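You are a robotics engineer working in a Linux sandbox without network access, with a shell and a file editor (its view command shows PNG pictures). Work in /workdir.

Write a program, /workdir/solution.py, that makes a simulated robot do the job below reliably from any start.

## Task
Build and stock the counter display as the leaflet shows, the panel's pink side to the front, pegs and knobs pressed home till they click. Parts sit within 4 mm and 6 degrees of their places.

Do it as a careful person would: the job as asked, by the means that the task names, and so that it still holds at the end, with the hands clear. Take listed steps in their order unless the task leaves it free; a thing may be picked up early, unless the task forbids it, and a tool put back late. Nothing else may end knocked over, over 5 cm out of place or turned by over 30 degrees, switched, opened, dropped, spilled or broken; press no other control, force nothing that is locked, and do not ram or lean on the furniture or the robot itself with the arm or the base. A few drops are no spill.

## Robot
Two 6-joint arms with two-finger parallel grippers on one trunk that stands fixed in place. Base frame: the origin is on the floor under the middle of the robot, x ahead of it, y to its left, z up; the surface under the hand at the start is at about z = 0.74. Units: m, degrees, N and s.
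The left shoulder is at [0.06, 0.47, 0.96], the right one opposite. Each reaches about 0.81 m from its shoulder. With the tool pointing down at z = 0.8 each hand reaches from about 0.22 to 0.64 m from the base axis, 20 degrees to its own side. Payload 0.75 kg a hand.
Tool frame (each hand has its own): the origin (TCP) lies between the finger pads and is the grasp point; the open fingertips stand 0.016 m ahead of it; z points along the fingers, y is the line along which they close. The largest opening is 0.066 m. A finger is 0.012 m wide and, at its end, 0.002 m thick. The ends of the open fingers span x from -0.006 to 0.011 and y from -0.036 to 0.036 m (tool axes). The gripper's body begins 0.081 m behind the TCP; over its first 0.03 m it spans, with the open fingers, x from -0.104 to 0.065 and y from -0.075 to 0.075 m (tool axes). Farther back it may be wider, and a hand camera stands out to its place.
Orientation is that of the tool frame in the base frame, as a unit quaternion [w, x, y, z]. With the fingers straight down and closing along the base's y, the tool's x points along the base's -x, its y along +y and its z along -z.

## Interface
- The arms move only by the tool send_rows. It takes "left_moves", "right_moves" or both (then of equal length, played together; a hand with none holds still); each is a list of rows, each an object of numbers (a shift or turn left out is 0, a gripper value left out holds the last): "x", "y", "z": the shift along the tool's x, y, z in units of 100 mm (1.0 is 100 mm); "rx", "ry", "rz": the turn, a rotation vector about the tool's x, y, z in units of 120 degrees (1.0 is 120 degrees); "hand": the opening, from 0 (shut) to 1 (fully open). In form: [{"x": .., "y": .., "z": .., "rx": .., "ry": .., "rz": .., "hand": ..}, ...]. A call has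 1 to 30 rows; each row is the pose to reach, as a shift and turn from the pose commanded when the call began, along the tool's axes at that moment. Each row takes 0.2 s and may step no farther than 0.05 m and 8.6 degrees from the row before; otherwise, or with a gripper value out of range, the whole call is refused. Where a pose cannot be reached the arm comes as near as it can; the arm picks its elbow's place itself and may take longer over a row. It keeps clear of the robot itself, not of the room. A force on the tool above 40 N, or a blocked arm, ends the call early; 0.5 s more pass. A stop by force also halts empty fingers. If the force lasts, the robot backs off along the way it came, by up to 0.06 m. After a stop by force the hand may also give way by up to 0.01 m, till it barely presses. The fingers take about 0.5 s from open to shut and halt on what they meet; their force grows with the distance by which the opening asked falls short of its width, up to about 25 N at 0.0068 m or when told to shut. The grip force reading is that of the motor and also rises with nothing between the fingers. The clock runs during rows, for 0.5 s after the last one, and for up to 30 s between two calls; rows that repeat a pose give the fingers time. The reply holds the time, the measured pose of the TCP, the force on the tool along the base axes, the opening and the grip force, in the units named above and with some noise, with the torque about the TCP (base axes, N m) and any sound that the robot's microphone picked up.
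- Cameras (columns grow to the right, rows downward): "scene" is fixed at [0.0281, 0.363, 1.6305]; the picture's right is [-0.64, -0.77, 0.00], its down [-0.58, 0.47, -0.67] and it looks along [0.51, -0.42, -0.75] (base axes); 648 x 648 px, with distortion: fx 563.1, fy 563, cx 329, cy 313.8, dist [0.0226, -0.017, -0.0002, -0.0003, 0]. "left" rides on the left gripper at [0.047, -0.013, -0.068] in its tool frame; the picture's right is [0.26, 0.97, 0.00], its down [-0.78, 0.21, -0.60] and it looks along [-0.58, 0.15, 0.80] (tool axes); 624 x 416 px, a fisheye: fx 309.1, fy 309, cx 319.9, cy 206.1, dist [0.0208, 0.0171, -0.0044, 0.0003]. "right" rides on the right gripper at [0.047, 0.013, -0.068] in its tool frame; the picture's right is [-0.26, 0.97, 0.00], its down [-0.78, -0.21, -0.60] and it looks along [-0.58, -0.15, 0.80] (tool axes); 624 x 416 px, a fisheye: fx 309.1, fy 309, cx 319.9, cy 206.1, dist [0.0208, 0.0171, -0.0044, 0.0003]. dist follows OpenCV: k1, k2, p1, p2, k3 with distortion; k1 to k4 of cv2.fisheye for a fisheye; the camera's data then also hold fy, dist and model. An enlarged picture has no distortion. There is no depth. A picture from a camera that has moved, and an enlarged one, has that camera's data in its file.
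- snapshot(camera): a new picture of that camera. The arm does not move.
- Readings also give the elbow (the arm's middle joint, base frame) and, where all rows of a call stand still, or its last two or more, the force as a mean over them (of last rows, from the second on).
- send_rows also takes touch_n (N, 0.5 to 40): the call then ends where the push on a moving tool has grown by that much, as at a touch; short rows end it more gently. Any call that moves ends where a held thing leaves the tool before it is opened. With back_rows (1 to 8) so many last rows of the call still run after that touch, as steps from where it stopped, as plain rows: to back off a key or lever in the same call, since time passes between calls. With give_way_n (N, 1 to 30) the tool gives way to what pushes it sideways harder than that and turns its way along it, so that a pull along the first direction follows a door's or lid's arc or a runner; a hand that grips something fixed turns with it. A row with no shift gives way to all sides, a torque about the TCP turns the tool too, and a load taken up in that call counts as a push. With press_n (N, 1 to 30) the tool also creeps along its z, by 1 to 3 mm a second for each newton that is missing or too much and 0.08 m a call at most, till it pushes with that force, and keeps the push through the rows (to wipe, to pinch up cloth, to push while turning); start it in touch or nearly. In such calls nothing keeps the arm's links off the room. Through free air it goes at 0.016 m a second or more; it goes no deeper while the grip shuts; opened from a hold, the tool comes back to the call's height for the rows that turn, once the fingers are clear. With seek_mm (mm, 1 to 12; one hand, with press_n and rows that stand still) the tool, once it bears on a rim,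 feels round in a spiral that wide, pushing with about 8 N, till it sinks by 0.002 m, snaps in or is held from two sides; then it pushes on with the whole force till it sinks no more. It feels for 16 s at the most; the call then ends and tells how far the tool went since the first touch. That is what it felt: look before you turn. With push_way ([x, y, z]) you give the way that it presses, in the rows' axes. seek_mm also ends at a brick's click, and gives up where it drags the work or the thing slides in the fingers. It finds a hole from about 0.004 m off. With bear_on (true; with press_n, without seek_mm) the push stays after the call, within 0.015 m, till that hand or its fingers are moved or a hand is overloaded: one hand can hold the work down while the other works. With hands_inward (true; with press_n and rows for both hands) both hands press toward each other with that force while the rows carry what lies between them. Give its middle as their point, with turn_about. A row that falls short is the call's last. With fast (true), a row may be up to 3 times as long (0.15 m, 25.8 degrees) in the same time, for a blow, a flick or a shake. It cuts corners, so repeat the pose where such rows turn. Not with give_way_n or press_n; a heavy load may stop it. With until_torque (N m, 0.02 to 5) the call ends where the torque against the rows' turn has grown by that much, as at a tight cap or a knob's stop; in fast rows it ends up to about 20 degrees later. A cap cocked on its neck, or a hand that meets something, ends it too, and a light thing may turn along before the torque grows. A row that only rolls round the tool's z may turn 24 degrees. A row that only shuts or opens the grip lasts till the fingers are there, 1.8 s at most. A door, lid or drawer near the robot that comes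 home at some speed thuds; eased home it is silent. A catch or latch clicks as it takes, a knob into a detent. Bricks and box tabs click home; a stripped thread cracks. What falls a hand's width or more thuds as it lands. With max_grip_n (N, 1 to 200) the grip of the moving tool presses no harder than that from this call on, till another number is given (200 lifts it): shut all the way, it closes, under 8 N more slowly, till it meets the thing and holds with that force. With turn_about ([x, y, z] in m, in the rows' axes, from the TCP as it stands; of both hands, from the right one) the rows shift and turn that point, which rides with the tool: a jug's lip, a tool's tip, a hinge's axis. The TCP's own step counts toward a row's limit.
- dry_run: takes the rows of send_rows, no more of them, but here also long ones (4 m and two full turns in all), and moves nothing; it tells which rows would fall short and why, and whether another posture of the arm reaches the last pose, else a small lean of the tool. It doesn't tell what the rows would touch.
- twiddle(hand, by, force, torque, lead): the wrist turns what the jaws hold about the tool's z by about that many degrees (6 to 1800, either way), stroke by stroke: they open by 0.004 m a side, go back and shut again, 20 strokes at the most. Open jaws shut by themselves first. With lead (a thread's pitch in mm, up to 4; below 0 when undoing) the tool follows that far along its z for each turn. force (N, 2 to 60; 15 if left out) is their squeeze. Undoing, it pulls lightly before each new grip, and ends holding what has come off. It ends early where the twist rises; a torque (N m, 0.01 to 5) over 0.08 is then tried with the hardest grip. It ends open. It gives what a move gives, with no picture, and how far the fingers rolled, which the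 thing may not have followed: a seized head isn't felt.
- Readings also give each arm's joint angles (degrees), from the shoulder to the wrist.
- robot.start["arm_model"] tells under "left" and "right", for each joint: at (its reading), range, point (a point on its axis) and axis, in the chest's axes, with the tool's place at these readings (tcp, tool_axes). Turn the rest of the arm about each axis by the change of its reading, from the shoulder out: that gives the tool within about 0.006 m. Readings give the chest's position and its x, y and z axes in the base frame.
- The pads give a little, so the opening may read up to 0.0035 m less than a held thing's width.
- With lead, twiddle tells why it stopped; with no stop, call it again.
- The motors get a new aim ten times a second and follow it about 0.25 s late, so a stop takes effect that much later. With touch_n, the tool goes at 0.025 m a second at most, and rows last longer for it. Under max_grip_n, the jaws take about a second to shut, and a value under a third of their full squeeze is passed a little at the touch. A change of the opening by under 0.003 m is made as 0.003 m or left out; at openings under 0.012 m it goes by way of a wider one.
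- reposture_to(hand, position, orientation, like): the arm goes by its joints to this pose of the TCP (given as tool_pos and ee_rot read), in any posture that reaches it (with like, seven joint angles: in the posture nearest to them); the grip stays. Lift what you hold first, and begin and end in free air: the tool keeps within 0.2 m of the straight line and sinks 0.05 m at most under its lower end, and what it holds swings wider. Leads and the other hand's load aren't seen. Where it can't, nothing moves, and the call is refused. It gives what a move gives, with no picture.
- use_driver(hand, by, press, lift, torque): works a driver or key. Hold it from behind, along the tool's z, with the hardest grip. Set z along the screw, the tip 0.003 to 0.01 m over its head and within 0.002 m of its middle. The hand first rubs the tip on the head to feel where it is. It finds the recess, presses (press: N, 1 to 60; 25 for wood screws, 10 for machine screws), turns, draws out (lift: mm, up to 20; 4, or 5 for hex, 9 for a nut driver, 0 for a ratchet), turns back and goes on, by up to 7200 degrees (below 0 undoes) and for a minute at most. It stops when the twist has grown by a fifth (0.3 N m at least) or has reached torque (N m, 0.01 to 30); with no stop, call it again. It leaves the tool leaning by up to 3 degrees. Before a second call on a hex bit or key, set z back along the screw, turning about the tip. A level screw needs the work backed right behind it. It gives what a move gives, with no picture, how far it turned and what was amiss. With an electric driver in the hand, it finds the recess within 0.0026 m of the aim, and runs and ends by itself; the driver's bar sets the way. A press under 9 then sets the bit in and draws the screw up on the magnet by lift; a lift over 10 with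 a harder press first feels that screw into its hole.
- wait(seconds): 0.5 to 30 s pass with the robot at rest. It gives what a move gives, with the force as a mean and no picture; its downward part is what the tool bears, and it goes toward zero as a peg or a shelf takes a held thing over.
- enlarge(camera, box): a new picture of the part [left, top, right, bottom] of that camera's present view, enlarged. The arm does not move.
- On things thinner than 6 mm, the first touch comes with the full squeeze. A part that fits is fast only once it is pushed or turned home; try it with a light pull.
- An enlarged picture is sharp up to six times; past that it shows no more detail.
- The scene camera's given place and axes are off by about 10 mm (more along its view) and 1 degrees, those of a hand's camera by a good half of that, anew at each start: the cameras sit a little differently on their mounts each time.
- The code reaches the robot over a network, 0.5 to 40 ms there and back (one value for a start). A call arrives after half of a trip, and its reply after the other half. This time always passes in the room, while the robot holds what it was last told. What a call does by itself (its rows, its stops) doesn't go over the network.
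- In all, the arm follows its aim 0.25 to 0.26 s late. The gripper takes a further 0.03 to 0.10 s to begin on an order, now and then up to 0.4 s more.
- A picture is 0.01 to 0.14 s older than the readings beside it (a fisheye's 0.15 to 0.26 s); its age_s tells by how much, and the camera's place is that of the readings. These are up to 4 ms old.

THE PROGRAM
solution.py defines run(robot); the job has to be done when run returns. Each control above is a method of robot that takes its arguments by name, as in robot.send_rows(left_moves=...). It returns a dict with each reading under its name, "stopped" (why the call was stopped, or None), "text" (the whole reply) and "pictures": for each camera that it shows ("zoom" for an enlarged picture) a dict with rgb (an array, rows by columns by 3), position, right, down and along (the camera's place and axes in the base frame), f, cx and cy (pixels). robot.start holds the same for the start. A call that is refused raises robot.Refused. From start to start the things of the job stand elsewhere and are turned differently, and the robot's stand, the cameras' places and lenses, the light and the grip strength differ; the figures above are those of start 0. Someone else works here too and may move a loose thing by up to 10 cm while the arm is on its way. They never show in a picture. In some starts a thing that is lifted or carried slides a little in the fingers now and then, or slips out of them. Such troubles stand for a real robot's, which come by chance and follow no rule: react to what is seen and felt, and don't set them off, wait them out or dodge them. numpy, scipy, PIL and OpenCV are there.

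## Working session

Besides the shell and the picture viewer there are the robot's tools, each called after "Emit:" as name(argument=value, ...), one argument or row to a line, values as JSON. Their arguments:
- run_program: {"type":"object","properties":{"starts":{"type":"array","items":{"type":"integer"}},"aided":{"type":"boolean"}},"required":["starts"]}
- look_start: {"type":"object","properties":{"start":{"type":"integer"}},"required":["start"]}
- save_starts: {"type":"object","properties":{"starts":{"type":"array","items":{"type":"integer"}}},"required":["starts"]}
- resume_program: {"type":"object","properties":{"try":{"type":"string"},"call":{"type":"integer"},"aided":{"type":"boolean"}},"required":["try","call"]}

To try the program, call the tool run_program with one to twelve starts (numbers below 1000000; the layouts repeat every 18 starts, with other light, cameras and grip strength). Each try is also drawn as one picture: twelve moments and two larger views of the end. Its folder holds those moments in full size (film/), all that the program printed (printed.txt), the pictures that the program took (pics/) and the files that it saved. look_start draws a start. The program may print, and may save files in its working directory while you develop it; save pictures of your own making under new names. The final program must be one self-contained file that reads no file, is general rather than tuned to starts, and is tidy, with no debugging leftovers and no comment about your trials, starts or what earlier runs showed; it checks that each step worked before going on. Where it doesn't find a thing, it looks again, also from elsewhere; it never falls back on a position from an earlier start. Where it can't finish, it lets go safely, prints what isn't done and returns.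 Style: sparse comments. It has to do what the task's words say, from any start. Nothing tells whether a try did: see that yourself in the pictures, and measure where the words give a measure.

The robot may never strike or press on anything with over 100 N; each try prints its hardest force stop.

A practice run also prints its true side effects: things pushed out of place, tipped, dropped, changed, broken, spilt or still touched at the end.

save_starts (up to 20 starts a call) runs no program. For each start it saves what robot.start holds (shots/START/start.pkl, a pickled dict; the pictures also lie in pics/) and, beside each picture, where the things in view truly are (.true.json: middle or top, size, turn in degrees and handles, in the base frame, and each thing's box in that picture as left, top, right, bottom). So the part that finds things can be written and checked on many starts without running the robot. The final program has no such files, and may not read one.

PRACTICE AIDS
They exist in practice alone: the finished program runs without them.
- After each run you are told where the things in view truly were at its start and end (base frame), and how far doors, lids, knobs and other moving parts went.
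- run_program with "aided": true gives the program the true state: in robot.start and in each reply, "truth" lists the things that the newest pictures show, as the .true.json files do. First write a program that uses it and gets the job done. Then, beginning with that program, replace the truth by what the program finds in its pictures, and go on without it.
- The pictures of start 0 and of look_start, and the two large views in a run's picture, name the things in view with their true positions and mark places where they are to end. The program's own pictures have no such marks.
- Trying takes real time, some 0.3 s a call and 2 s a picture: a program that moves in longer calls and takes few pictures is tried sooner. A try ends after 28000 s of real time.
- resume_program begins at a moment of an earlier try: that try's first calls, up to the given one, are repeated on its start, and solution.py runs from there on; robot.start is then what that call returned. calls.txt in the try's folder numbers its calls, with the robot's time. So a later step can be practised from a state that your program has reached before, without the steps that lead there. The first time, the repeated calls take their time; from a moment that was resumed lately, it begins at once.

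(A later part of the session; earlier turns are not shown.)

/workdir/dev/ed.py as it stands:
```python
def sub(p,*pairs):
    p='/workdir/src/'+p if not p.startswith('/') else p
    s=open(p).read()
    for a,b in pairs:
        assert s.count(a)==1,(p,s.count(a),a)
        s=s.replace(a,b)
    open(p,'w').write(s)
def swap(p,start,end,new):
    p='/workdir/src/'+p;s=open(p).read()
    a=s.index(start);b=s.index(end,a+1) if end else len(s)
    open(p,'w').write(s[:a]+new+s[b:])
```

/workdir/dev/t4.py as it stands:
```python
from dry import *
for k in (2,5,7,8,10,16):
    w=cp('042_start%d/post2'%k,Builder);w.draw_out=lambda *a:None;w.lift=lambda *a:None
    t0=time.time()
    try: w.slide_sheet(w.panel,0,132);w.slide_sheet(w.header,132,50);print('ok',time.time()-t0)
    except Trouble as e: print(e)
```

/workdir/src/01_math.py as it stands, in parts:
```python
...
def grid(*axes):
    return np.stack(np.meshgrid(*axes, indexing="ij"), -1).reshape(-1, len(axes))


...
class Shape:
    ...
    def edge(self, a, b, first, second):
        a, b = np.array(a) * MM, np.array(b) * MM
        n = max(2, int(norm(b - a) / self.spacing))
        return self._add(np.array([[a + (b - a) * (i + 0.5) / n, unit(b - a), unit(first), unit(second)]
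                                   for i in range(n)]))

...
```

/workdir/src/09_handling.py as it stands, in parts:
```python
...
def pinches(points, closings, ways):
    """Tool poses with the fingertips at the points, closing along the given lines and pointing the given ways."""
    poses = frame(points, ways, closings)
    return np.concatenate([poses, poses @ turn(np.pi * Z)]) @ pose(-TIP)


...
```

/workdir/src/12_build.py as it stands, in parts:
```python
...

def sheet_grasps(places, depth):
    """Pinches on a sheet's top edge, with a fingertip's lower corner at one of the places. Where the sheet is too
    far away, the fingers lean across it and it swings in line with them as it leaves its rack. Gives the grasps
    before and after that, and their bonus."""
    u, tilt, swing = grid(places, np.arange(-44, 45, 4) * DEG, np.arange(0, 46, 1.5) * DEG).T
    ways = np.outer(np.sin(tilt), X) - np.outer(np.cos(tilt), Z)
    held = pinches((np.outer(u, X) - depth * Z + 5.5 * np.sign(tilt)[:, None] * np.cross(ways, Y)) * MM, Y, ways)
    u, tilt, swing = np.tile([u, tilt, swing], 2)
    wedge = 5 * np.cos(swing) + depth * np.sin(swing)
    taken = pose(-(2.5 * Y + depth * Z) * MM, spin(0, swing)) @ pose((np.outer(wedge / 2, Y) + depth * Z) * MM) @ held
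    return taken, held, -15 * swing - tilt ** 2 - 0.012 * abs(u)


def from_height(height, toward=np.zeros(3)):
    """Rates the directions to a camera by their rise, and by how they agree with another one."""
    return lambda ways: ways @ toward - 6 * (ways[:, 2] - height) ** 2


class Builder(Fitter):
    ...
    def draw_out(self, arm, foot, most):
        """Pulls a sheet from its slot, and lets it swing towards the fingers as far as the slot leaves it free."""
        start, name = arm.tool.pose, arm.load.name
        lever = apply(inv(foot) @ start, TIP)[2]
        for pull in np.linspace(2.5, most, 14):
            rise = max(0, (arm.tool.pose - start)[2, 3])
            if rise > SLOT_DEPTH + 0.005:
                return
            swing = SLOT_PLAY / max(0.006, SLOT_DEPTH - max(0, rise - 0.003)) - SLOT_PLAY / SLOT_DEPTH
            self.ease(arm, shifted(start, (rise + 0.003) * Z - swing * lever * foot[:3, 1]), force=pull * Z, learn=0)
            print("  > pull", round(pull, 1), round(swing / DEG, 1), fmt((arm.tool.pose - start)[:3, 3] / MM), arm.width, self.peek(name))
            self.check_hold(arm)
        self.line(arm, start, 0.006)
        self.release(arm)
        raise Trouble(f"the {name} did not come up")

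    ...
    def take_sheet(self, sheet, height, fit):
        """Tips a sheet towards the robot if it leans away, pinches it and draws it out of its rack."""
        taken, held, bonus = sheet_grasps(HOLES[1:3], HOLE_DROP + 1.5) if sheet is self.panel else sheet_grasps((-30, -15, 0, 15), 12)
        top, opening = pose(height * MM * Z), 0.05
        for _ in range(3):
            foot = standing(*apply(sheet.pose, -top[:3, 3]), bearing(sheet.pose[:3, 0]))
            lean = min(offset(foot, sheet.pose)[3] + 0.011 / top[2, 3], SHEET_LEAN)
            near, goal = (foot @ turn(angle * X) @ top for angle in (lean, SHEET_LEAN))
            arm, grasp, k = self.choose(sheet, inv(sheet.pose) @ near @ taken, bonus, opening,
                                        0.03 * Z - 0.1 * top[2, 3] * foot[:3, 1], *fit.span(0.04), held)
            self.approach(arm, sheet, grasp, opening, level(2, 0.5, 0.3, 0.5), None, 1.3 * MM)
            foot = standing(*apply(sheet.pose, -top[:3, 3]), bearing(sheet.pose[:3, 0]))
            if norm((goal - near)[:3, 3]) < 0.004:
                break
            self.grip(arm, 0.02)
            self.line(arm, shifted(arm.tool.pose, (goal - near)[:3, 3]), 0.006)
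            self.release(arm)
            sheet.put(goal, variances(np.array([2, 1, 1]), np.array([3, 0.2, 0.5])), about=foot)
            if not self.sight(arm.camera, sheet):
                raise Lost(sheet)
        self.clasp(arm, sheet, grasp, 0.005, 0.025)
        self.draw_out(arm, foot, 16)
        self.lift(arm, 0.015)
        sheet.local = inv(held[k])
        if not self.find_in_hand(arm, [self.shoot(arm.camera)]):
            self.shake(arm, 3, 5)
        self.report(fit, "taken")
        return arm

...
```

View /workdir/start0/pics/000_scene.png

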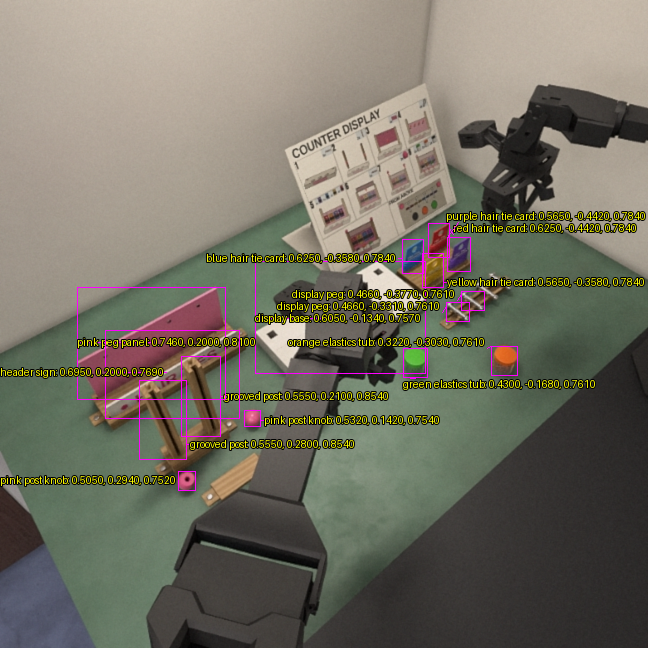

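```bash
cd /workdir; grep -h "GRASP.*panel" runs/042*/*.txt runs/044*/*.txt runs/045*/*.txt | sort | uniq | head -30; ls runs/042_start16 runs/046*; cat lg; cat src/01_math.py | sed -n 1,140p
```

```text
GRASP panel left [-1.3 -3.2 -8.6] z [0.50 0.51 -0.70] x [-0.82 0.03 -0.57] -9.32
GRASP panel left [-1.6 -3.2 -8.6] z [0.50 0.51 -0.70] x [-0.82 0.03 -0.57] -10.02
GRASP panel left [-1.8 -5.6 -8.7] z [0.50 0.53 -0.68] x [-0.82 0.04 -0.57] -9.77
GRASP panel left [-1.9 -3.5 -8.4] z [0.50 0.54 -0.68] x [-0.82 0.03 -0.57] -9.55
GRASP panel left [-36.1 -3.3 -8.5] z [0.47 0.49 -0.74] x [0.88 -0.26 0.39] -10.28
GRASP panel left [-36.1 -9.6 -8.1] z [0.47 0.61 -0.64] x [0.88 -0.32 0.34] -12.24
GRASP panel left [-36.1 0.1 -9.0] z [0.47 0.51 -0.72] x [0.88 -0.27 0.39] -11.22
GRASP panel left [-36.5 -9.5 -8.2] z [0.47 0.61 -0.64] x [0.88 -0.33 0.34] -12.3
GRASP panel left [-37.1 -9.6 -8.2] z [0.48 0.63 -0.62] x [0.88 -0.33 0.34] -12.62
GRASP panel left [17.3 -2.0 -8.2] z [0.60 0.55 -0.58] x [-0.71 0.03 -0.71] -12.14
GRASP panel left [18.2 -2.7 -9.0] z [0.64 0.46 -0.62] x [-0.71 0.04 -0.71] -10.63
runs/042_start16:
base.pkl
calls.txt
film
film.png
log.txt
ov
panel.pkl
pics
post1.pkl
post2.pkl
printed.txt
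solution.py
survey.pkl

runs/046_start7:
calls.txt
film
film.png
log.txt
pics
printed.txt
solution.py
#!/bin/bash
# lg run [from] [n]
cat /workdir/runs/$1*/log.txt | sed 's/send_rows //; s/_moves//; s/stops so far: [0-9]*, the hardest at [0-9]* N//; s/(the readings are from after the stop); the commanded pose is now the measured one//; s/np.float32//g' | grep -v "snapshot\|enlarge" | cut -c1-230
"""Builds and stocks the counter display with two arms, guided by its own pictures."""
import copy
import functools
import itertools

import cv2
import numpy as np
from scipy.spatial import ConvexHull
from scipy.spatial.distance import cdist
from scipy.spatial.transform import Rotation

MM = 1e-3
DEG = np.pi / 180
X, Y, Z = np.eye(3)
TABLE = 0.74
RNG = np.random.default_rng(0)


class Trouble(Exception):
    """A step that did not work."""


# ---------------------------------------------------------------- geometry

def unit(v):
    v = np.asarray(v, float)
    return v / np.maximum(np.linalg.norm(v, axis=-1, keepdims=True), 1e-12)


def norm(v):
    return np.linalg.norm(v, axis=-1)


def rot(vector):
    return Rotation.from_rotvec(vector).as_matrix()


def rotvec(matrix):
    return Rotation.from_matrix(matrix).as_rotvec()


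def pose(position=(0, 0, 0), rotation=np.eye(3)):
    m = np.zeros(np.broadcast_shapes(np.shape(position)[:-1], np.shape(rotation)[:-2]) + (4, 4))
    m[..., :3, :3], m[..., :3, 3], m[..., 3, 3] = rotation, position, 1
    return m


def turn(vector):
    return pose(rotation=rot(vector))


def spin(axis, angles):
    """Rotation matrices about one of the coordinate axes."""
    i, j = (axis + 1) % 3, (axis + 2) % 3
    m = np.zeros(np.shape(angles) + (3, 3))
    m[..., axis, axis] = 1
    m[..., i, i] = m[..., j, j] = np.cos(angles)
    m[..., j, i], m[..., i, j] = np.sin(angles), -np.sin(angles)
    return m


def inv(m):
    back = np.swapaxes(m[..., :3, :3], -1, -2)
    return pose(-(back @ m[..., :3, 3:])[..., 0], back)


def apply(m, points):
    if np.ndim(points) == 1:
        return m[..., :3, :3] @ np.asarray(points) + m[..., :3, 3]
    return np.asarray(points) @ np.swapaxes(m[..., :3, :3], -1, -2) + m[..., None, :3, 3]


def nudge(twist):
    return pose(twist[:3], rot(twist[3:]))


def offset(a, b):
    """The shift and turn, in a's axes, that lead from pose a to pose b."""
    d = inv(a) @ b
    return np.r_[d[:3, 3], rotvec(d[:3, :3])]


def shifted(m, shift):
    return pose(shift) @ m


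def adjoint(m):
    """Carries a twist from the frame m to the frame in which m is given."""
    r = m[:3, :3]
    return np.block([[r, np.cross(m[:3, 3], r.T).T], [np.zeros((3, 3)), r]])


def frame(position, z, y):
    z = unit(z)
    y = unit(y - z * (y * z).sum(-1, keepdims=True))
    return pose(position, np.stack(np.broadcast_arrays(np.cross(y, z), y, z), -1))


def between(a, b, shares):
    """Poses on the straight way from a to b."""
    shares = np.asarray(shares, float)[:, None]
    return pose(a[:3, 3] + shares * (b - a)[:3, 3], a[:3, :3] @ rot(shares * offset(a, b)[3:]))


def alignment(a, b):
    """The smallest rotation that takes direction a to direction b."""
    return rot(unit(np.cross(a, b) + 1e-9 * np.cross(a, (0.3, 0.5, 0.8))) * angle_between(a, b))


def grid(*axes):
    return np.stack(np.meshgrid(*axes, indexing="ij"), -1).reshape(-1, len(axes))


def variances(shift, twist):
    """A covariance from spreads in mm and degrees."""
    return np.diag(np.r_[np.ones(3) * shift * MM, np.ones(3) * twist * DEG] ** 2)


def heading(angle):
    return np.stack([np.cos(angle), np.sin(angle), np.zeros(np.shape(angle))], -1)


def bearing(v):
    return np.arctan2(v[..., 1], v[..., 0])


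def wrap(angle):
    return (angle + np.pi) % (2 * np.pi) - np.pi


def angle_between(a, b):
    return np.arccos(np.clip((unit(a) * unit(b)).sum(-1), -1, 1))


def aim(position, azimuth, tilt, roll=0.0):
    """A tool pose that points down, leaned by tilt towards azimuth and rolled about itself."""
    return pose(position, spin(2, azimuth) @ spin(1, np.pi - tilt) @ spin(2, roll))


# ---------------------------------------------------------------- shapes
```

```bash
cd /workdir; cat src/08_finding.py; sed -n 1,200p src/04_belief.py
```

```text
# ---------------------------------------------------------------- finding the parts

SURVEY = np.array([[10, 23, 61, -2, 102, -70], [52, 20, 54, -26, 103, -56], [35, 26, 55, 25, 103, 20],
                   [37, 35, 34, 24, 100, 64], [42, 25, 55, 4, 76, 121]]) * DEG
CARD_ORDER = ("red", "yellow", "blue", "purple")  # left to right, as on the leaflet
TUB_ORDER = ("black", "orange", "green")


def standing(x, y, z, yaw):
    return pose((x, y, z), spin(2, yaw))


def facing(x, y, yaw):
    """Of yaw and its opposite, the one that turns a thing's front to the robot."""
    return yaw + np.pi * (heading(yaw + np.pi / 2) @ (x, y, 0) < 0)


def level(shift, yaw, lean=0.1, height=0.2):
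    """The covariance of a thing that stands on a known surface."""
    return variances(np.array([shift, shift, height]), np.array([lean, lean, yaw]))


class Finder(Watcher):
    """Finds the parts on the table."""

    def __init__(self, robot):
        super().__init__(robot)

        def part(name, shape):
            self.things.append(Body(self.belief, name, shape))
            return self.things[-1]

        self.base, self.panel, self.header = (part(name, shape()) for name, shape in (
            ("base", base_shape), ("panel", panel_shape), ("header", header_shape)))
        self.posts = [part("post", post_shape()) for _ in range(2)]
        self.pegs = [part("peg", peg_shape()) for _ in range(4)]
        self.cards = [part(colour + " card", card_shape(colour)) for colour in CARD_ORDER]
        self.knobs = [part("knob", knob_shape()) for _ in range(2)]
        self.tubs = [part(colour + " tub", tub_shape(colour)) for colour in TUB_ORDER]
        self.rest_noted = False

    def review(self, body, shots, least=0.5):
        """Fits a body to earlier shots. Returns how many edge points bear it out, and what share they are."""
        now, good, total = Shot(None, None, self.arms).stance, 0.0, 1e-6
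        for shot in shots:
            self.recall(shot.stance)
            found = self.study(shot, body, least)
            if found:
                good, total = good + found[1] * (found[0] >= least), total + found[1] / max(found[0], 0.05)
        self.recall(now)
        return good, good / total

    def identify(self, bodies, guesses, cov, shots, least=0.5):
        """Keeps the guess at the bodies' poses that the shots bear out best, if any is good enough."""
        before = self.belief.save()
        best = (0.0, before)
        for guess in guesses:
            for body, place in zip(bodies, guess):
                body.put(place, cov)
            ahead = sorted(shots, key=lambda shot: -apply(inv(shot.place), guess[0][:3, 3])[2] /
                           norm(shot.place[:3, 3] - guess[0][:3, 3]) ** 1.5)
            good, share = np.mean([self.review(body, ahead, least) for body in bodies], 0)
            if good * share > best[0] and share > 0.7 * least:
                best = (good * share, self.belief.save())
            self.belief.restore(before)
        self.belief.restore(best[1])
        return best[0] > 0

    def vacant(self, height, margin=0.004):
        """The places of a chart that nothing known takes up."""
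        points = grid(MAP_X, MAP_Y, [height])[:, None]
        return (self.gaps(points, 0.0) > margin).reshape(len(MAP_X), -1)

    def fix(self, name, shape, place, beside):
        """Notes a fixture, whose place is as well known as that of a part beside it."""
        body = next((body for body in self.fixtures if body.name == name), None)
        if not body:
            body = Body(self.belief, name, shape)
            self.fixtures.append(body)
        body.put(standing(*place[:2, 3], TABLE, bearing(place[:3, 0])), np.zeros((6, 6)), beside)
        body.attach(None)

    def find_base(self, shots):
        height = TABLE + BASE_HEIGHT * MM
        for _, x, y, yaw in spots(self.chart(shots, "white", height), 330, 150, 20, 3):
            if self.identify([self.base], [[standing(x, y, height, yaw + half)] for half in (0, np.pi)],
                             level(20, 5), shots, 0.65):
                return

    def find_sheets(self, shots):
        _, x, y, yaw = spots(self.chart(shots, "pink", 0.80, 0.865), 273, 30, 16)[0]
        guess, rack = standing(x, y, 0.876, facing(x, y, yaw)), rack_shape(146, 39, 18)
        self.fix("sheet rack", rack, guess @ pose(-0.015 * Y), None)
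        if self.identify([self.panel], [[guess]], level(10, 2, 3.0, 1.5), shots):
            foot = self.panel.pose @ pose(-PANEL_HEIGHT * MM * Z)
            self.fix("sheet rack", rack, foot @ pose(-0.026 * Y), self.panel)
            beside = standing(*apply(foot, -0.053 * Y)[:2], 0.794, bearing(foot[:3, 0]))
            if self.identify([self.header], [[beside]], level(5, 1, 2.0, 1.5), shots, 0.4):
                self.fix("sheet rack", rack, self.header.pose @ pose(0.026 * Y), self.header)

    def find_posts(self, shots):
        ends = np.array(spots(self.chart(shots, "wood", 0.84, 0.89, 0.94), 22, most=2))[:, 1:3]
        yaw = bearing(ends[1] - ends[0]) + np.pi / 2
        guesses = [[standing(x, y, 0.955, yaw + half) @ pose(-4 * MM * X) for x, y in ends] for half in (0, np.pi)]
        if self.identify(self.posts, guesses, level(4, 4, 0.7, 1.0), shots):
            self.fix("post rack", rack_shape(56, 21, 30), standing(*ends.mean(0), 0, yaw + np.pi / 2), self.posts[0])

    def find_cards(self, shots):
        found = np.array([spots(self.chart(shots, card.shape.colour, 0.775, 0.815), 48, 8)[0] for card in self.cards])
        middle, square = found[:, 1:3].mean(0), cv2.minAreaRect(found[:, 1:3].astype(np.float32))[2] * DEG
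        yaw = max((square, square + np.pi / 2), key=lambda yaw: np.cos(2 * (found[:, 3] - yaw)).sum())
        yaw = facing(*middle, yaw)
        if self.identify(self.cards, [[standing(x, y, 0.8105, yaw) for _, x, y, _ in found]], level(2, 2, 1.5, 1.0), shots):
            self.fix("card rack", rack_shape(76, 46, 13), standing(*middle, 0, yaw), self.cards[0])

    def find_pegs(self, shots):
        chart = self.chart(shots, "steel", 0.761) * self.vacant(0.765, 0.01)
        row = np.array([-69, -23, 23, 69])
        _, x, y, yaw = spots(chart, 52, 10, row=row)[0]
        places = (x, y, 0.7605) + row[:, None] * MM * heading(yaw + np.pi / 2)
        guesses = [[frame(place, heading(yaw + half), Z) @ pose(0.023 * Z) for place in places] for half in (0, np.pi)]
        if self.identify(self.pegs, guesses, variances(np.array([2.5, 0.7, 3]), np.array([1.5, 3, 0])), shots):
            self.fix("peg rack", rack_shape(84, 13, 16), standing(x, y, 0, yaw + np.pi / 2), self.pegs[0])

    def find_rest(self, shots):
        """Notes the low rack that may be empty, and the leaflet."""
        self.rest_noted = True
        score, x, y, yaw = spots(self.chart(shots, "wood", 0.748) * self.vacant(0.747, 0.006), 88, 32)[0]
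        if score > 0.35:
            self.fix("knob rack", rack_shape(45, 16, 8), standing(x, y, 0, yaw), self.base)
        paper = cv2.blur(self.chart(shots, "white", 0.745) * self.vacant(0.765, 0.02), (3, 3)) > 0.45
        outlines = cv2.findContours(paper.astype(np.uint8), cv2.RETR_EXTERNAL, cv2.CHAIN_APPROX_SIMPLE)[0]
        if outlines:
            hull = cv2.approxPolyDP(cv2.convexHull(max(outlines, key=cv2.contourArea)), 2, True)[:, 0]
            hull = np.column_stack([MAP_X[hull[:, 1]], MAP_Y[hull[:, 0]]])
            a, b = max(zip(hull, np.roll(hull, 1, 0)),
                       key=lambda ends: np.ptp(ends, 0)[1] * (np.mean(ends, 0)[0] < hull[:, 0].max() - 0.02))
            half = norm(b - a) / 2 / MM + 10
            board = [(u, v, z) for u in (-half, half + 80) for v, z in ((0, 0), (80, 300), (200, 0))]
            middle = (a + b) / 2
            self.fix("leaflet", Shape("white").block(board, False),
                     standing(*middle, 0, facing(*middle, bearing(b - a))), self.base)

    def find_knob(self, knob, shots):
        chart = self.chart(shots, "pink", 0.755) * self.vacant(0.76)
        for score, x, y, _ in spots(chart, 26, most=3):
            if score > 0.2 and self.identify([knob], [[pose((x, y, 0.754))]], variances(3, 0), shots):
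                return

    def find_tub(self, tub, shots):
        chart = self.chart(shots, tub.shape.colour, 0.782) * self.vacant(0.77)
        for score, x, y, _ in spots(chart, 42, most=4):
            if score > 0.08 and self.identify([tub], [[pose((x, y, 0.782))]], level(3, 0, 0.3, 0.5), shots):
                return

    def find_all(self, shots):
        searches = [([self.base], self.find_base), ([self.panel, self.header], self.find_sheets),
                    (self.posts, self.find_posts), (self.cards, self.find_cards), (self.pegs, self.find_pegs)]
        for bodies, find in searches:
            if not all(body.known for body in bodies):
                self.frame_shots(shots)
                find(shots)
        if len(self.fixtures) == 4 and not self.rest_noted:
            self.find_rest(shots)
        for bodies, find in ((self.tubs, self.find_tub), (self.knobs, self.find_knob)):
            for body in bodies:
                if not body.known:
                    find(body, shots)

    def survey(self):
        """Looks over the whole table with both hands, and again from other places for what is missing."""
        shots = []
        for attempt in range(3):
            pictures = []
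            for arm in self.arms:
                self.park(self.other(arm))
                for joints in SURVEY:
                    joints = (joints + attempt * RNG.uniform(-1, 1, 6) * [0.12, 0, 0, 0.15, 0, 0.3]) * arm.mirror
                    raised = joints - np.arange(attempt, 12)[:, None] * (0, 0.05, 0, 0, 0, 0)
                    self.travel(arm, raised[np.argmax(self.clearance(arm, raised, OPENING) > MARGIN)], hand=OPENING)
                    pictures.append((arm, self.picture(arm.camera), Shot(None, arm.camera, self.arms)))
                self.balance(arm.camera, [picture for owner, picture, _ in pictures if owner is arm])
            self.park(self.right)
            for arm, picture, shot in pictures:
                shot.view, arm.width = View(picture, self.gains[arm.side]), shot.stance[arm is self.right][1]
                self.calibrate(arm, shot)
                shots.append(shot)
            self.find_all(shots)
            if all(body.known for body in self.things):
                return
        raise Trouble("not found: " + ", ".join(body.name for body in self.things if not body.known))

    def search(self, body):
        """Looks for a part round the place where it was last, then over the whole table."""
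        last, body.known, body.parent = np.r_[body.position[:2], TABLE + 0.02], False, None
        arm = self.left if (last[1] > -0.05 or self.right.load) and not self.left.load else self.right
        self.park(self.other(arm))
        shots = []
        for side in unit(heading(bearing(arm.shoulder - last) + np.array([0, 1.4, -1.4, 2.6])) + 1.5 * Z):
            self.travel(arm, self.vantage(arm, last, lambda ways: 6 * ways @ side, 0.2, 0.32), hand=OPENING)
            shots.append(self.shoot(arm.camera))
            if len(shots) > 2:
                self.frame_shots(shots)
                self.find_all(shots)
            if body.known:
                return
        self.survey()

# ---------------------------------------------------------------- what is believed

class Belief:
    """One Gaussian over small corrections to every uncertain pose and joint."""

    def __init__(self, size=216):
        self.cov = np.zeros((size, size))
        self.members = []

    def enrol(self, member, count):
        first = self.members[-1].slot.stop if self.members else 0
        self.members.append(member)
        return slice(first, first + count)

    def reset(self, slot, cov):
        self.cov[slot], self.cov[:, slot] = 0, 0
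        self.cov[slot, slot] = cov

    def rewrite(self, slot, rows):
        self.cov[slot] = rows @ self.cov
        self.cov[:, slot] = self.cov @ rows.T

    def learn(self, rows, info, pull, floor):
        shared = self.cov @ rows.T
        gain = shared @ np.linalg.inv(np.eye(len(rows)) + info @ (rows @ shared + floor))
        self.cov -= gain @ info @ shared.T
        self.cov = (self.cov + self.cov.T) / 2
        step = gain @ pull
        for member in self.members:
            member.correct(step[member.slot])

    def save(self):
        return self.cov.copy(), [(member, dict(vars(member))) for member in self.members]

    def restore(self, saved):
        self.cov = saved[0].copy()
        for member, state in saved[1]:
            vars(member).update(state)


class Body:
    """An uncertain pose, given in the room or in another body."""

    def __init__(self, belief, name, shape=None):
        self.belief, self.name, self.shape = belief, name, shape
        self.slot = belief.enrol(self, 6)
        self.parent, self.local, self.known = None, np.eye(4), False
        self.beads = shape.beads() if shape else None

    @property
    def pose(self):
        return self.parent.pose @ self.local if self.parent else self.local

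    @property
    def position(self):
        return self.pose[:3, 3]

    def correct(self, step):
        if step.any():
            self.local = self.local @ nudge(step)

    def slope(self):
        """How this body's twist in the room follows the belief's corrections."""
        rows = self.parent.slope() if self.parent else np.zeros((6, len(self.belief.cov)))
        rows[:, self.slot] += adjoint(self.pose)
        return rows

    def slope_from(self, other):
        return adjoint(inv(self.pose)) @ (self.slope() - (other.slope() if other else 0))

    def put(self, place, cov, parent=None, about=None):
        """Starts afresh at a pose in the room; cov is given in the frame `about`."""
        self.parent, self.known = parent, True
        self.local = inv(parent.pose) @ place if parent else place
        self.belief.reset(self.slot, 0)
        self.loosen(cov, about)

    def loosen(self, cov, about=None):
        carry = np.eye(6) if about is None else adjoint(inv(self.pose) @ about)
        self.belief.cov[self.slot, self.slot] += carry @ cov @ carry.T

    def attach(self, parent):
        place = self.pose
        self.belief.rewrite(self.slot, self.slope_from(parent))
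        self.parent, self.local = parent, inv(parent.pose) @ place if parent else place

    def doubt(self, other, point=(0, 0, 0)):
        """The covariance of a point of this body against another body, in the room's axes."""
        rows = self.pose[:3, :3] @ (adjoint(inv(pose(point))) @ self.slope_from(other))[:3]
        return rows @ self.belief.cov @ rows.T
```

```bash
cd /workdir; grep -H "GRASP.*panel" runs/042*/log.txt; ./lg 042_start16 | sed -n '/STEP panel/,$p' | cut -c1-200 | head -120; sed -n 140,274p src/01_math.py
```

```text
runs/042_start10/log.txt:GRASP panel left [-1.6 -3.2 -8.6] z [0.50 0.51 -0.70] x [-0.82 0.03 -0.57] -10.02
runs/042_start16/log.txt:GRASP panel left [18.2 -2.7 -9.0] z [0.64 0.46 -0.62] x [-0.71 0.04 -0.71] -10.63
runs/042_start2/log.txt:GRASP panel left [-1.8 -5.6 -8.7] z [0.50 0.53 -0.68] x [-0.82 0.04 -0.57] -9.77
runs/042_start5/log.txt:GRASP panel left [-1.3 -3.2 -8.6] z [0.50 0.51 -0.70] x [-0.82 0.03 -0.57] -9.32
runs/042_start7/log.txt:GRASP panel left [-1.9 -3.5 -8.4] z [0.50 0.54 -0.68] x [-0.82 0.03 -0.57] -9.55
runs/042_start8/log.txt:GRASP panel left [17.3 -2.0 -8.2] z [0.60 0.55 -0.58] x [-0.71 0.03 -0.71] -12.14
# ---------------------------------------------------------------- shapes

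class Solid:
    """A convex piece, kept as half spaces."""

    def __init__(self, corners):
        self.corners = np.asarray(corners, float)
        planes = ConvexHull(self.corners).equations
        self.planes = planes[np.unique(planes.round(6), axis=0, return_index=True)[1]]
        self.centre = (self.corners.min(0) + self.corners.max(0)) / 2
        self.radius = norm(self.corners - self.centre).max()

    def distance(self, points):
        return (points @ self.planes[:, :3].T + self.planes[:, 3]).max(-1)

    def blocks(self, points, eye):
        """Whether the piece lies between each point and the eye."""
        way = eye - points
        along = np.clip(((self.centre - points) * way).sum(1) / (way * way).sum(1), 0, 1)
        near = norm(points + along[:, None] * way - self.centre) < self.radius
        height = points[near] @ self.planes[:, :3].T + self.planes[:, 3]
        slope = way[near] @ self.planes[:, :3].T
        t = -height / np.where(abs(slope) < 1e-12, 1e-12, slope)
        enter = np.where(slope <= -1e-12, t, 0).max(1, initial=0)
        leave = np.where(slope > -1e-12, t, 1).min(1, initial=1)
        near[near] = enter < leave
        return near


class Shape:
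    """A part's solids, and the edges and round outlines by which a picture shows it. Sizes in mm."""

    def __init__(self, colour, spacing=1.0, roughness=0.12):
        self.colour, self.spacing, self.roughness = colour, spacing * MM, roughness * MM
        self.solids, self.rods, self.creases = [], [], []
        self.marks = np.zeros((0, 4, 3))  # point, tangent and the normals of the two faces
        self.groups = np.zeros(0, int)

    def _add(self, marks):
        self.marks = np.concatenate([self.marks, marks])
        self.groups = np.r_[self.groups, np.full(len(marks), self.groups.max(initial=-1) + 1)]
        return self

    def edge(self, a, b, first, second):
        a, b = np.array(a) * MM, np.array(b) * MM
        n = max(2, int(norm(b - a) / self.spacing))
        return self._add(np.array([[a + (b - a) * (i + 0.5) / n, unit(b - a), unit(first), unit(second)]
                                   for i in range(n)]))

    def block(self, corners, edges=True):
        solid = Solid(np.array(corners) * MM)
        self.solids.append(solid)
        on = abs(solid.corners @ solid.planes[:, :3].T + solid.planes[:, 3]) < 1e-7
        for i, j in itertools.combinations(range(len(solid.planes)), 2):
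            ends = solid.corners[on[:, i] & on[:, j]] / MM
            if edges and len(ends) == 2:
                self.edge(*ends, solid.planes[i, :3], solid.planes[j, :3])
        return self

    def box(self, xs, ys, zs, edges=True):
        return self.block(list(itertools.product(xs, ys, zs)), edges)

    def arcs(self, radius, z, first, second):
        """Marks on a circle round the z axis; the faces' normals are given by their radial and axial parts."""
        spokes = ring_of(Z, max(16, int(2 * np.pi * radius * MM / self.spacing)))
        marks = [(radius * spokes + z * Z) * MM, np.cross(Z, spokes)] + [unit(a * spokes + b * Z) for a, b in (first, second)]
        return np.array_split(np.stack(marks, 1), 4)

    def hole(self, centre, face, radius, chamfer=0.0):
        """The rim of a round hole in a face."""
        turned = alignment(Z, face)
        for marks in self.arcs(radius, 0, (-chamfer, 1), (-1, 0)):
            self._add(marks @ turned.T + np.outer((1, 0, 0, 0), centre) * MM)
        return self

    def lathe(self, *profile, sharp=()):
        """A convex piece turned round the z axis, from (radius, z) points that rise. Only the sharp ones of
        them show as edges where they aren't on the outline."""
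        profile = np.array(profile, float)
        self.solids.append(Solid([(r * s + z * Z) * MM for r, z in profile for s in ring_of(Z, 12)]))
        self.rods += [np.r_[a, b] * MM for a, b in zip(profile, profile[1:])]
        normals = [(0, -1), *np.diff(profile, axis=0)[:, ::-1] * [1, -1], (0, 1)]
        for k, (radius, z) in enumerate(profile):
            for marks in self.arcs(radius, z, normals[k], normals[k + 1]) if radius else ():
                self._add(marks) if k in sharp else self.creases.append(marks)
        return self

    def distance(self, points):
        return np.min([s.distance(points) for s in self.solids], axis=0)

    def radius(self):
        return max(solid.radius for solid in self.solids)

    def beads(self):
        """Small spheres (x, y, z, radius) that stand in for the shape while it is carried."""
        beads = []
        for solid in self.solids:
            on = abs(solid.corners @ solid.planes[:, :3].T + solid.planes[:, 3]) < 1e-7
            for i, j in itertools.combinations(range(len(on)), 2):
                a, b = solid.corners[[i, j]]
                if (on[i] & on[j]).sum() > 1:
                    beads += [np.r_[c, 0] for c in np.linspace(a, b, int(norm(b - a) / 0.012) + 2)]
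        beads = np.array(beads)
        return beads[np.unique((beads / 0.004).round(), axis=0, return_index=True)[1]]

    def joined(self):
        """Drops the edges that lie in a joint between two pieces; holes are added after this."""
        point, _, first, second = self.marks.transpose(1, 0, 2)
        keep = (self.distance(point + 2e-4 * (first - 0.3 * second)) > 0) & \
               (self.distance(point + 2e-4 * (second - 0.3 * first)) > 0)
        self.marks, self.groups = self.marks[keep], self.groups[keep]
        return self

    def outline(self, eye):
        """Edge marks and their groups as seen from eye, round outlines included."""
        extra = [marks[((marks[:, 2:] * (eye - marks[:, :1])).sum(-1) > 0).sum(1) == 1] for marks in self.creases]
        for r0, z0, r1, z1 in self.rods:
            taper = (r0 - r1) / (z1 - z0)
            cosine = (r0 - (eye[2] - z0) * taper) / max(norm(eye[:2]), 1e-9)
            for side in (-1, 1) if abs(cosine) < 0.95 else ():
                spoke = heading(bearing(eye) + side * np.arccos(cosine))
                a, b = r0 * spoke + z0 * Z, r1 * spoke + z1 * Z
                n = max(2, int(norm(b - a) / self.spacing))
                normal, lean = unit(spoke + taper * Z), 1e-3 * unit(eye - a)
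                extra.append(np.array([[a + (b - a) * (i + 0.5) / n, unit(b - a), normal + lean, normal - lean]
                                       for i in range(n)]))
        groups = [np.full(len(marks), 1000 + k) for k, marks in enumerate(extra)]
        return np.concatenate([self.marks] + extra), np.concatenate([self.groups] + groups)


def ring_of(axis, n):
    a = unit(np.cross(axis, X if abs(axis[0]) < 0.8 else Y))
    angles = (np.arange(n) * 2 * np.pi / n)[:, None]
    return a * np.cos(angles) + np.cross(axis, a) * np.sin(angles)
```

```bash
cd /workdir; cat src/07_looking.py
```

```text
# ---------------------------------------------------------------- looking

FLOOR = variances(0.12, 0.08)
CELL = 0.004
MAP_X, MAP_Y = np.arange(0.16, 0.86, CELL), np.arange(-0.62, 0.56, CELL)


class Shot:
    """A view, with its camera and the arms as they stood."""

    def __init__(self, view, camera, arms):
        self.view, self.camera = view, camera
        self.stance = [(arm.joints, arm.width) for arm in arms]


def shadowed(points, eyes, centres, radii):
    """Whether any of the spheres lies between each point and its eye."""
    eyes = np.broadcast_to(eyes, points.shape)
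    way, length = unit(points - eyes), norm(points - eyes)[:, None]
    reach = way @ centres.T - (way * eyes).sum(1)[:, None]
    along = np.clip(reach, 0, length)
    return (cdist(eyes, centres, "sqeuclidean") - 2 * along * reach + along ** 2 < radii ** 2).any(1)


class Watcher(Mover):
    """Takes pictures and lets the belief learn from them."""

    def __init__(self, robot):
        super().__init__(robot)
        pictures = robot.start["pictures"]
        self.scene = Body(self.belief, "scene")
        self.scene.put(camera_pose(pictures["scene"]), variances(np.array([8, 8, 16]), 0.8))
        self.lenses = {name: View(picture) for name, picture in pictures.items()}
        self.gains = {name: 1.0 for name in pictures}

    def owner(self, camera):
        return next((arm for arm in self.arms if arm.camera is camera), None)

    def picture(self, camera, target=None, radius=None):
        """A new picture, enlarged round a point of the room if one is given."""
        lens, zoom = self.lenses[camera.name], None
        if target is not None:
            seen = apply(inv(camera.pose), target)
            half = max(lens.width / 12, lens.focal[0] * radius / norm(seen))
            if half < 0.42 * lens.height:
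                middle = np.clip(lens.project(seen), half, [lens.width - half, lens.height - half])
                zoom = [int(v) for v in (*(middle - half), *(middle + half))]
        reply = self.robot.enlarge(camera=camera.name, box=zoom) if zoom else self.robot.snapshot(camera=camera.name)
        picture = next(iter(reply["pictures"].values()))
        arm = self.owner(camera)
        if arm:
            arm.joints = arm.refine(arm.joints, camera_pose(picture) @ inv(arm.mount))
        return picture

    def shoot(self, camera, target=None, radius=None):
        return Shot(View(self.picture(camera, target, radius), self.gains[camera.name]), camera, self.arms)

    def balance(self, camera, pictures):
        """Sets a camera's colour gains so that the table has its usual colour."""
        colours = []
        for picture in pictures:
            view = View(picture)
            pixels = view.project(apply(inv(camera_pose(picture)), grid(MAP_X[20:130:2], MAP_Y[40:250:2], [TABLE])))
            column, row = pixels[view.shows(pixels)].astype(int).T
            seen = view.rgb[row, column]
            colours.append(seen[(seen[:, 1] > 1.04 * seen[:, 0]) & (seen[:, 1] > 0.27) & (seen[:, 1] < 0.93)])
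        colours = np.concatenate(colours)
        if len(colours) > 50:
            tint = TABLE_COLOUR / np.median(colours / colours[:, 1:2], 0)
            self.gains[camera.name] = tint * 0.55 / np.median(colours[:, 1])

    def recall(self, stance):
        for arm, (joints, width) in zip(self.arms, stance):
            before, arm.joints, arm.width = arm.joints, joints, width
            arm.wander(before)

    def blinds(self, camera):
        """The robot's spheres that can stand before a camera."""
        spheres = []
        for arm in self.arms:
            centres, radii = arm.beads(arm.joints)
            part = slice(13, 13 + 2 * len(FINGER)) if arm.camera is camera else slice(None)
            spheres.append(np.column_stack([centres, radii + 0.0008])[part])
        return np.vstack(spheres)

    def covered(self, points, eyes, spheres, skip=()):
        hidden = shadowed(points, eyes, spheres[:, :3], spheres[:, 3]) | (points[:, 2] < TABLE - 0.002)
        for shape, place in self.obstacles(skip):
            back = inv(place)
            for solid in shape.solids:
                hidden |= solid.blocks(apply(back, points), apply(back, eyes))
        return hidden

    def study(self, shot, body, least=0.5):
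        """Fits a body to a shot; learns from it if the picture bears out enough of the body's edges.
        Returns that share and the number of those edge points, or None if the body is out of sight."""
        camera = shot.camera.pose
        rows, spheres = body.slope_from(shot.camera), self.blinds(shot.camera)
        distance = max(0.05, body.shape.distance(apply(inv(body.pose), camera[None, :3, 3]))[0])
        view = shot.view.reduced(body.shape.roughness * shot.view.focal[0] / distance)
        blur = 0.5 * distance / view.focal[0] / MM
        floor = FLOOR + variances(blur, blur * MM / body.shape.radius() / DEG)
        found = match(view, body.shape, inv(camera) @ body.pose, rows @ self.belief.cov @ rows.T + floor,
                      lambda points: self.covered(apply(camera, points), camera[:3, 3], spheres, [body]))
        if found is None:
            return None
        if found[2] >= least:
            self.belief.learn(rows, found[0], found[1], floor)
        return found[2], found[3]

    def look(self, camera, bodies, target=None, radius=None):
        shot = self.shoot(camera, target, radius)
        return [self.study(shot, body) for body in bodies if body.known]

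    def calibrate(self, arm, shot):
        """Finds where a hand's camera sits, from its view of the fingers."""
        arm.tool.shape = fingers_shape(arm.width)
        rows = arm.tool.slope_from(arm.camera)
        found = match(shot.view, arm.tool.shape, inv(arm.camera.local), rows @ self.belief.cov @ rows.T + FLOOR,
                      lambda points: np.zeros(len(points), bool))
        if found and found[2] > 0.75:
            self.belief.learn(rows, found[0], found[1], FLOOR / 4)
            return True
        return False

    def vantage(self, arm, points, rate, near=0.13, far=0.28, skip=(), ahead=()):
        """Joints from which an arm's camera sees the points; rate scores the directions towards it.
        They keep clear of the other arm, also at the joints that lie ahead of that."""
        points = np.reshape(points, (-1, 3))
        count = 6000
        ways, reach = unit(RNG.normal(size=(count, 3)) + 0.4 * Z), RNG.uniform(near, far, count)
        eyes = points.mean(0) + ways * reach[:, None]
        gaze = frame(arm.camera.local[:3, 3], (-0.36, 0.12 * arm.sign, 0.92), Y)
        q, slack = arm.solve(frame(eyes, -ways, RNG.normal(size=(count, 3))) @ inv(gaze))
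        score = rate(ways) - 2.0 * reach - 0.5 * norm((q - arm.joints) * EFFORT)
        order = np.argsort(-score)
        order = order[(slack[order] > 0.08) & np.isfinite(score[order])][:400]
        other = self.other(arm)
        spheres = np.column_stack(other.beads(other.joints))
        ends = (points + 0.004 * ways[order, None]).reshape(-1, 3)
        hidden = self.covered(ends, np.repeat(eyes[order], len(points), 0), spheres, skip).reshape(-1, len(points)).mean(1)
        now, room = other.joints, np.inf
        for other.joints in (*ahead, now):
            room = np.minimum(room, self.clearance(arm, q[order], None, arm.load_beads()))
        score = np.where(room > MARGIN, score[order] - 3 * hidden + 20 * room, -np.inf)
        if not len(order) or np.isinf(score.max()):
            raise Trouble(f"the {arm.side} hand finds no place to look from")
        return q[order[score.argmax()]]

    # ------------------------------------------------------------ searching

    def chart(self, shots, colour, *heights):
        """How well the shots agree that each place of the table has a colour at all the given heights."""
        total, count = np.zeros((2, len(heights), len(MAP_X), len(MAP_Y)), np.float32)
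        for k, height in enumerate(heights):
            for shot in shots:
                view = shot.view
                pixels = view.project(apply(inv(shot.place), grid(MAP_X, MAP_Y, [height]))).reshape(len(MAP_X), -1, 2)
                weight = view.shows(pixels) * view.sample(shot.clear, pixels)
                total[k] += weight * np.log(0.1 + 0.9 * view.sample(view.like(colour), pixels))
                count[k] += weight
        agreed = (np.exp(total / np.maximum(count, 1e-6)) - 0.1) / 0.9
        return (np.clip(agreed, 0, 1) * np.clip(count - 0.5, 0, 1)).prod(0) ** (1 / len(heights))

    def frame_shots(self, shots):
        """Notes for each shot where its camera was, and where the robot did not hide the room."""
        now = Shot(None, None, self.arms).stance
        for shot in shots:
            self.recall(shot.stance)
            shot.place, shot.clear = shot.camera.pose, np.ones(shot.view.rgb.shape[:2], np.float32)
            spheres = self.blinds(shot.camera)
            centres = apply(inv(shot.place), spheres[:, :3])
            rims = centres[:, None] + (1.15 * spheres[:, 3] + 0.002)[:, None, None] * \
                np.array([ring_of(unit(centre), 10) for centre in centres])
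            for rim in shot.view.project(rims[(rims[..., 2] > 0.002).all(1)]):
                cv2.fillConvexPoly(shot.clear, np.clip(rim, -9999, 9999).astype(np.int32), 0)
        self.recall(now)


def spots(chart, length, width=None, rim=8.0, most=1, row=(0,)):
    """The best places (score, x, y, yaw) on a chart for a rectangle, for several of them side by side
    in a row, or for a disc if it has no width."""
    half = int((length / 2 + max(row) + 2 * rim) * MM / CELL)
    points = grid(*[np.arange(-half, half + 1)] * 2) * CELL / MM
    yaws = np.arange(0, 180, min(15.0, 450 / (length / 2 + max(row)))) * DEG if width else np.zeros(1)
    scores = []
    for yaw in yaws:
        turned = points @ spin(2, yaw)[:2, :2]
        outside = np.min([(abs(turned - [0, side]) - [length / 2, width / 2]).max(1) for side in row], 0) \
            if width else norm(points) - length / 2
        inner, outer = np.clip(0.5 - outside / 4, 0, 1), (outside > rim / 2) & (outside < 1.5 * rim)
        kernel = (inner / inner.sum() - outer / outer.sum()).reshape(2 * half + 1, -1).astype(np.float32)
        scores.append(cv2.filter2D(chart, -1, kernel, borderType=cv2.BORDER_CONSTANT))
    best, turned = np.max(scores, 0), yaws[np.argmax(scores, 0)]
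    found = []
    for _ in range(most):
        i, j = np.unravel_index(best.argmax(), best.shape)
        found.append((best[i, j], MAP_X[i], MAP_Y[j], turned[i, j]))
        cv2.circle(best, (int(j), int(i)), int(max(20, 0.6 * (width or length)) * MM / CELL), -1, -1)
    return found
```

```bash
cd /workdir/dev; cat > /tmp/e.py <<'EOF'
from ed import *
swap('12_build.py','def sheet_grasps','def from_height','''def sheet_grasps(places, depth):
    """Pinches on a sheet's top edge. Where the sheet is too far away, the fingers lean across it and it swings
    in line with them as it leaves its rack. Gives the grasps before and after that, and their bonus."""
    u, tilt, swing = grid(places, np.arange(-44, 45, 4) * DEG, np.arange(0, 46, 1.5) * DEG).T
    ways = np.outer(np.sin(tilt), X) - np.outer(np.cos(tilt), Z)
    tips = (np.outer(u, X) - depth * Z) * MM
    held = pinches(tips, Y, ways)
    wedge = 5 * np.cos(swing) + (depth / np.cos(tilt) + 5 * abs(np.tan(tilt))) * np.sin(swing)
    closings = np.outer(np.cos(swing), Y) - np.sin(swing)[:, None] * ways
    taken = pinches(tips + (wedge[:, None] / 2 * closings - 2.5 * Y) * MM, closings,
                    np.cos(swing)[:, None] * ways + np.outer(np.sin(swing), Y))
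    return taken, held, np.tile(-15 * swing - tilt ** 2 - 0.012 * abs(u), 2)


''')
sub('12_build.py',('sheet_grasps(HOLES[1:3], HOLE_DROP + 1.5) if sheet is self.panel else sheet_grasps((-30, -15, 0, 15), 12)','sheet_grasps((-20, 0, 20), 12)'),('self.draw_out(arm, foot, 16)','self.draw_out(arm, foot, 22)'),('np.linspace(2.5, most, 14)','np.linspace(2.5, most, 16)'))
EOF
cat ed.py; PYTHONPATH=. python3 /tmp/e.py; timeout 500 python3 t4.py
```

```text
def sub(p,*pairs):
    p='/workdir/src/'+p if not p.startswith('/') else p
    s=open(p).read()
    for a,b in pairs:
        assert s.count(a)==1,(p,s.count(a),a)
        s=s.replace(a,b)
    open(p,'w').write(s)
def swap(p,start,end,new):
    p='/workdir/src/'+p;s=open(p).read()
    a=s.index(start);b=s.index(end,a+1) if end else len(s)
    open(p,'w').write(s[:a]+new+s[b:])
GRASP panel left [-2.4 0.5 -9.2] z [0.56 0.52 -0.65] x [-0.77 0.02 -0.64] -9.1
GRASP header left [-20.6 1.7 -11.0] z [0.45 0.26 -0.85] x [0.88 -0.00 0.47] -4.24
ok 3.7953670024871826
GRASP panel left [-1.9 2.9 -9.2] z [0.55 0.50 -0.66] x [-0.77 0.00 -0.64] -9.4
GRASP header left [-20.6 0.9 -10.9] z [0.45 0.28 -0.85] x [0.88 -0.01 0.47] -4.27
ok 5.781946420669556
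GRASP panel left [-2.5 2.6 -9.0] z [0.55 0.53 -0.65] x [-0.77 0.01 -0.64] -9.6
GRASP header left [-20.6 1.6 -10.8] z [0.45 0.29 -0.84] x [0.88 -0.00 0.47] -4.67
ok 4.892578125
GRASP panel left [-2.7 3.3 -8.6] z [0.53 0.57 -0.63] x [-0.77 0.00 -0.64] -10.46
GRASP header left [-20.8 1.4 -10.7] z [0.45 0.33 -0.83] x [0.88 -0.01 0.47] -5.07
ok 3.60634446144104
GRASP panel left [-2.2 2.9 -9.2] z [0.56 0.50 -0.66] x [-0.77 0.00 -0.64] -9.25
GRASP header left [-20.6 0.9 -10.9] z [0.45 0.28 -0.85] x [0.88 -0.01 0.47] -4.24
ok 4.172810792922974
GRASP panel left [-1.9 2.8 -9.4] z [0.56 0.48 -0.67] x [-0.77 0.00 -0.64] -9.03
GRASP header left [-20.4 1.7 -11.1] z [0.39 0.23 -0.89] x [0.91 0.00 0.41] -3.8
ok 3.88423228263855
```

Emit:
resume_program(
  try="042_start7",
  call=159,
  aided=true,
)

```text
start 7: the program ran to its end; ended at 313 s after 23 calls; force stops 3, the hardest at 40 N; side effects: none; picture: runs/047_start7/film.png
truly, at the start (base frame, m): display base middle [0.593, -0.125, 0.757], turned -93.0 degrees; grooved post middle [0.555, 0.28, 0.854], turned -180.0 degrees; grooved post middle [0.555, 0.21, 0.854], turned -180.0 degrees; pink peg panel middle [0.746, 0.2, 0.81], turned -90.0 degrees; header sign middle [0.695, 0.2, 0.769], turned -90.0 degrees; red hair tie card middle [0.625, -0.442, 0.784], turned -90.0 degrees; yellow hair tie card middle [0.565, -0.358, 0.784], turned -90.0 degrees; blue hair tie card middle [0.625, -0.358, 0.784], turned -90.0 degrees; purple hair tie card middle [0.565, -0.442, 0.784], turned -90.0 degrees; black elastics tub middle [0.414, -0.186, 0.761], turned -135.0 degrees; orange elastics tub middle [0.426, -0.077, 0.761], turned 47.0 degrees; green elastics tub middle [0.57, 0.105, 0.761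], turned 68.0 degrees; pink post knob middle [0.457, 0.251, 0.76], turned -91.0 degrees; pink post knob middle [0.457, 0.197, 0.76], turned -93.0 degrees; display peg middle [0.466, -0.331, 0.761], turned -90.0 degrees; display peg middle [0.466, -0.377, 0.761], turned -90.0 degrees
truly, at the end (base frame, m): display base middle [0.358, -0.014, 0.757], turned -88.0 degrees; grooved post middle [0.402, 0.129, 0.858], turned -88.0 degrees; grooved post middle [0.411, -0.154, 0.858], turned 93.0 degrees; pink peg panel middle [0.803, 0.22, 0.772], turned -50.0 degrees; header sign middle [0.694, 0.2, 0.769], turned -90.0 degrees; red hair tie card middle [0.625, -0.442, 0.784], turned -90.0 degrees; yellow hair tie card middle [0.565, -0.358, 0.784], turned -90.0 degrees; blue hair tie card middle [0.625, -0.358, 0.784], turned -90.0 degrees; purple hair tie card middle [0.565, -0.442, 0.784], turned -90.0 degrees; black elastics tub middle [0.382, -0.342, 0.761], turned -165.0 degrees; orange elastics tub middle [0.26, -0.266, 0.761], turned 16.0 degrees; green elastics tub middle [0.377, 0.237, 0.761], turned 98.0 degrees; pink post knob middle [0.457, 0.197, 0.76], turned -93.0 degrees; display peg middle [0.466, -0.331, 0.761], turned -90.0 degrees; display peg middle [0.466, -0.377, 0.761], turned -90.0 degrees; display peg middle [0.466, -0.423, 0.761], turned -90.0 degrees
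FAILED panel lib.Lost: the panel is not where it was
```

```bash
cd /workdir; ./lg 047 | grep -v "see \|  *[0-9]* *left" | cut -c1-200 | head -80
```

```text
STEP panel t=279.9
#160 {'right': 27} [0.2694, -0.4536, 1.0685] F[5.7, 2.3, 6.1] w0.0437 g0.0
#161 reposture_to {'hand': 'left'} [0.3662, 0.1427, 0.8446] F[0.7, -3.2, -2.5] w0.0382 g0.0
#162 {'left': 30} [0.5672, 0.1231, 0.9636] F[-16.2, 10.1, -3.1] w0.0499 g0.1
#163 {'left': 10} [0.7192, 0.2391, 0.9088] F[-13.8, 1.8, -3.9] w0.0499 g0.1
#165 {'left': 6} [0.7325, 0.2263, 0.8953] F[-29.8, 6.7, 1.0] w0.0499 g0.0
#167 {'left': 7} [0.7438, 0.2143, 0.8828] F[-32.0, 6.8, 2.3] w0.0499 g0.1
#168 {'left': 2} [0.7438, 0.214, 0.8828] F[-10.0, 2.6, 4.2] w0.0499 g0.1
#169 {'left': 1} [0.7431, 0.2138, 0.8826] F[6.3, -0.6, 1.7] w0.0129 g29.4
#170 {'left': 3} [0.7421, 0.2131, 0.8842] F[-5.9, 1.1, -8.7] w0.0121 g27.4
  > pull 2.5 0.0 [-0.9 -0.6 1.6] 0.0121 [[[0.746, 0.2, 0.811], -90.0, 93, [0.744, 0.877]]]
#172 {'left': 3} [0.7438, 0.2124, 0.8889] F[-6.6, 1.1, -10.4] w0.0113 g24.3
  > pull 3.8 0.0 [0.8 -1.3 6.3] 0.0113 [[[0.747, 0.199, 0.814], -90.0, 92, [0.746, 0.881]]]
#174 {'left': 4} [0.7415, 0.2114, 0.8908] F[-35.7, 8.1, -0.4] w0.0109 g22.7  stopped in row 3 (left hand): the force on the tool passed its limit at 40 N 
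  > pull 5.1 1.4 [-1.5 -2.3 8.2] 0.0109 [[[0.746, 0.199, 0.815], -90.0, 93, [0.747, 0.883]]]
#176 {'left': 4} [0.7382, 0.211, 0.8882] F[-32.0, 7.8, -0.9] w0.0105 g21.6  stopped in row 3 (left hand): the force on the tool passed its limit at 40 N 
  > pull 6.4 2.7 [-4.9 -2.8 5.6] 0.0105 [[[0.745, 0.197, 0.812], -90.0, 94, [0.746, 0.879]]]
#178 {'left': 4} [0.7426, 0.2099, 0.8998] F[-36.6, 6.9, -0.8] w0.0109 g23.3 
  > pull 7.7 1.0 [-0.4 -3.9 17.2] 0.0109 [[[0.747, 0.197, 0.823], -90.0, 92, [0.755, 0.892]]]
#180 {'left': 7} [0.7397, 0.2076, 0.9066] F[-34.8, 7.8, -1.3] w0.0105 g23.1  stopped in row 3 (left hand): the force on the tool passed its limit at 40 N 
  > pull 9.0 6.0 [-3.4 -6.3 24.0] 0.0105 [[[0.744, 0.195, 0.83], -89.0, 92, [0.758, 0.901]]]
the panel is not where it was
Traceback (most recent call last):
  File "/workdir/dev/harness.py", line 83, in steps
    try: job.persist(f,*a)
         ~~~~~~~~~~~^^^^^^
  File "/workdir/src/12_build.py", line 142, in persist
    raise trouble
  File "/workdir/src/12_build.py", line 138, in persist
    return step(*parts)
  File "/workdir/src/12_build.py", line 110, in slide_sheet
    arm = self.holder(sheet) or self.take_sheet(sheet, height, fit)
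                                ~~~~~~~~~~~~~~~^^^^^^^^^^^^^^^^^^^^
  File "/workdir/src/12_build.py", line 99, in take_sheet
    self.lift(arm, 0.015)
    ~~~~~~~~~^^^^^^^^^^^^
  File "/workdir/src/09_handling.py", line 147, in lift
    self.check_hold(arm)
    ~~~~~~~~~~~~~~~^^^^^
  File "/workdir/src/09_handling.py", line 124, in check_hold
    raise Lost(part)
lib.Lost: the panel is not where it was
```

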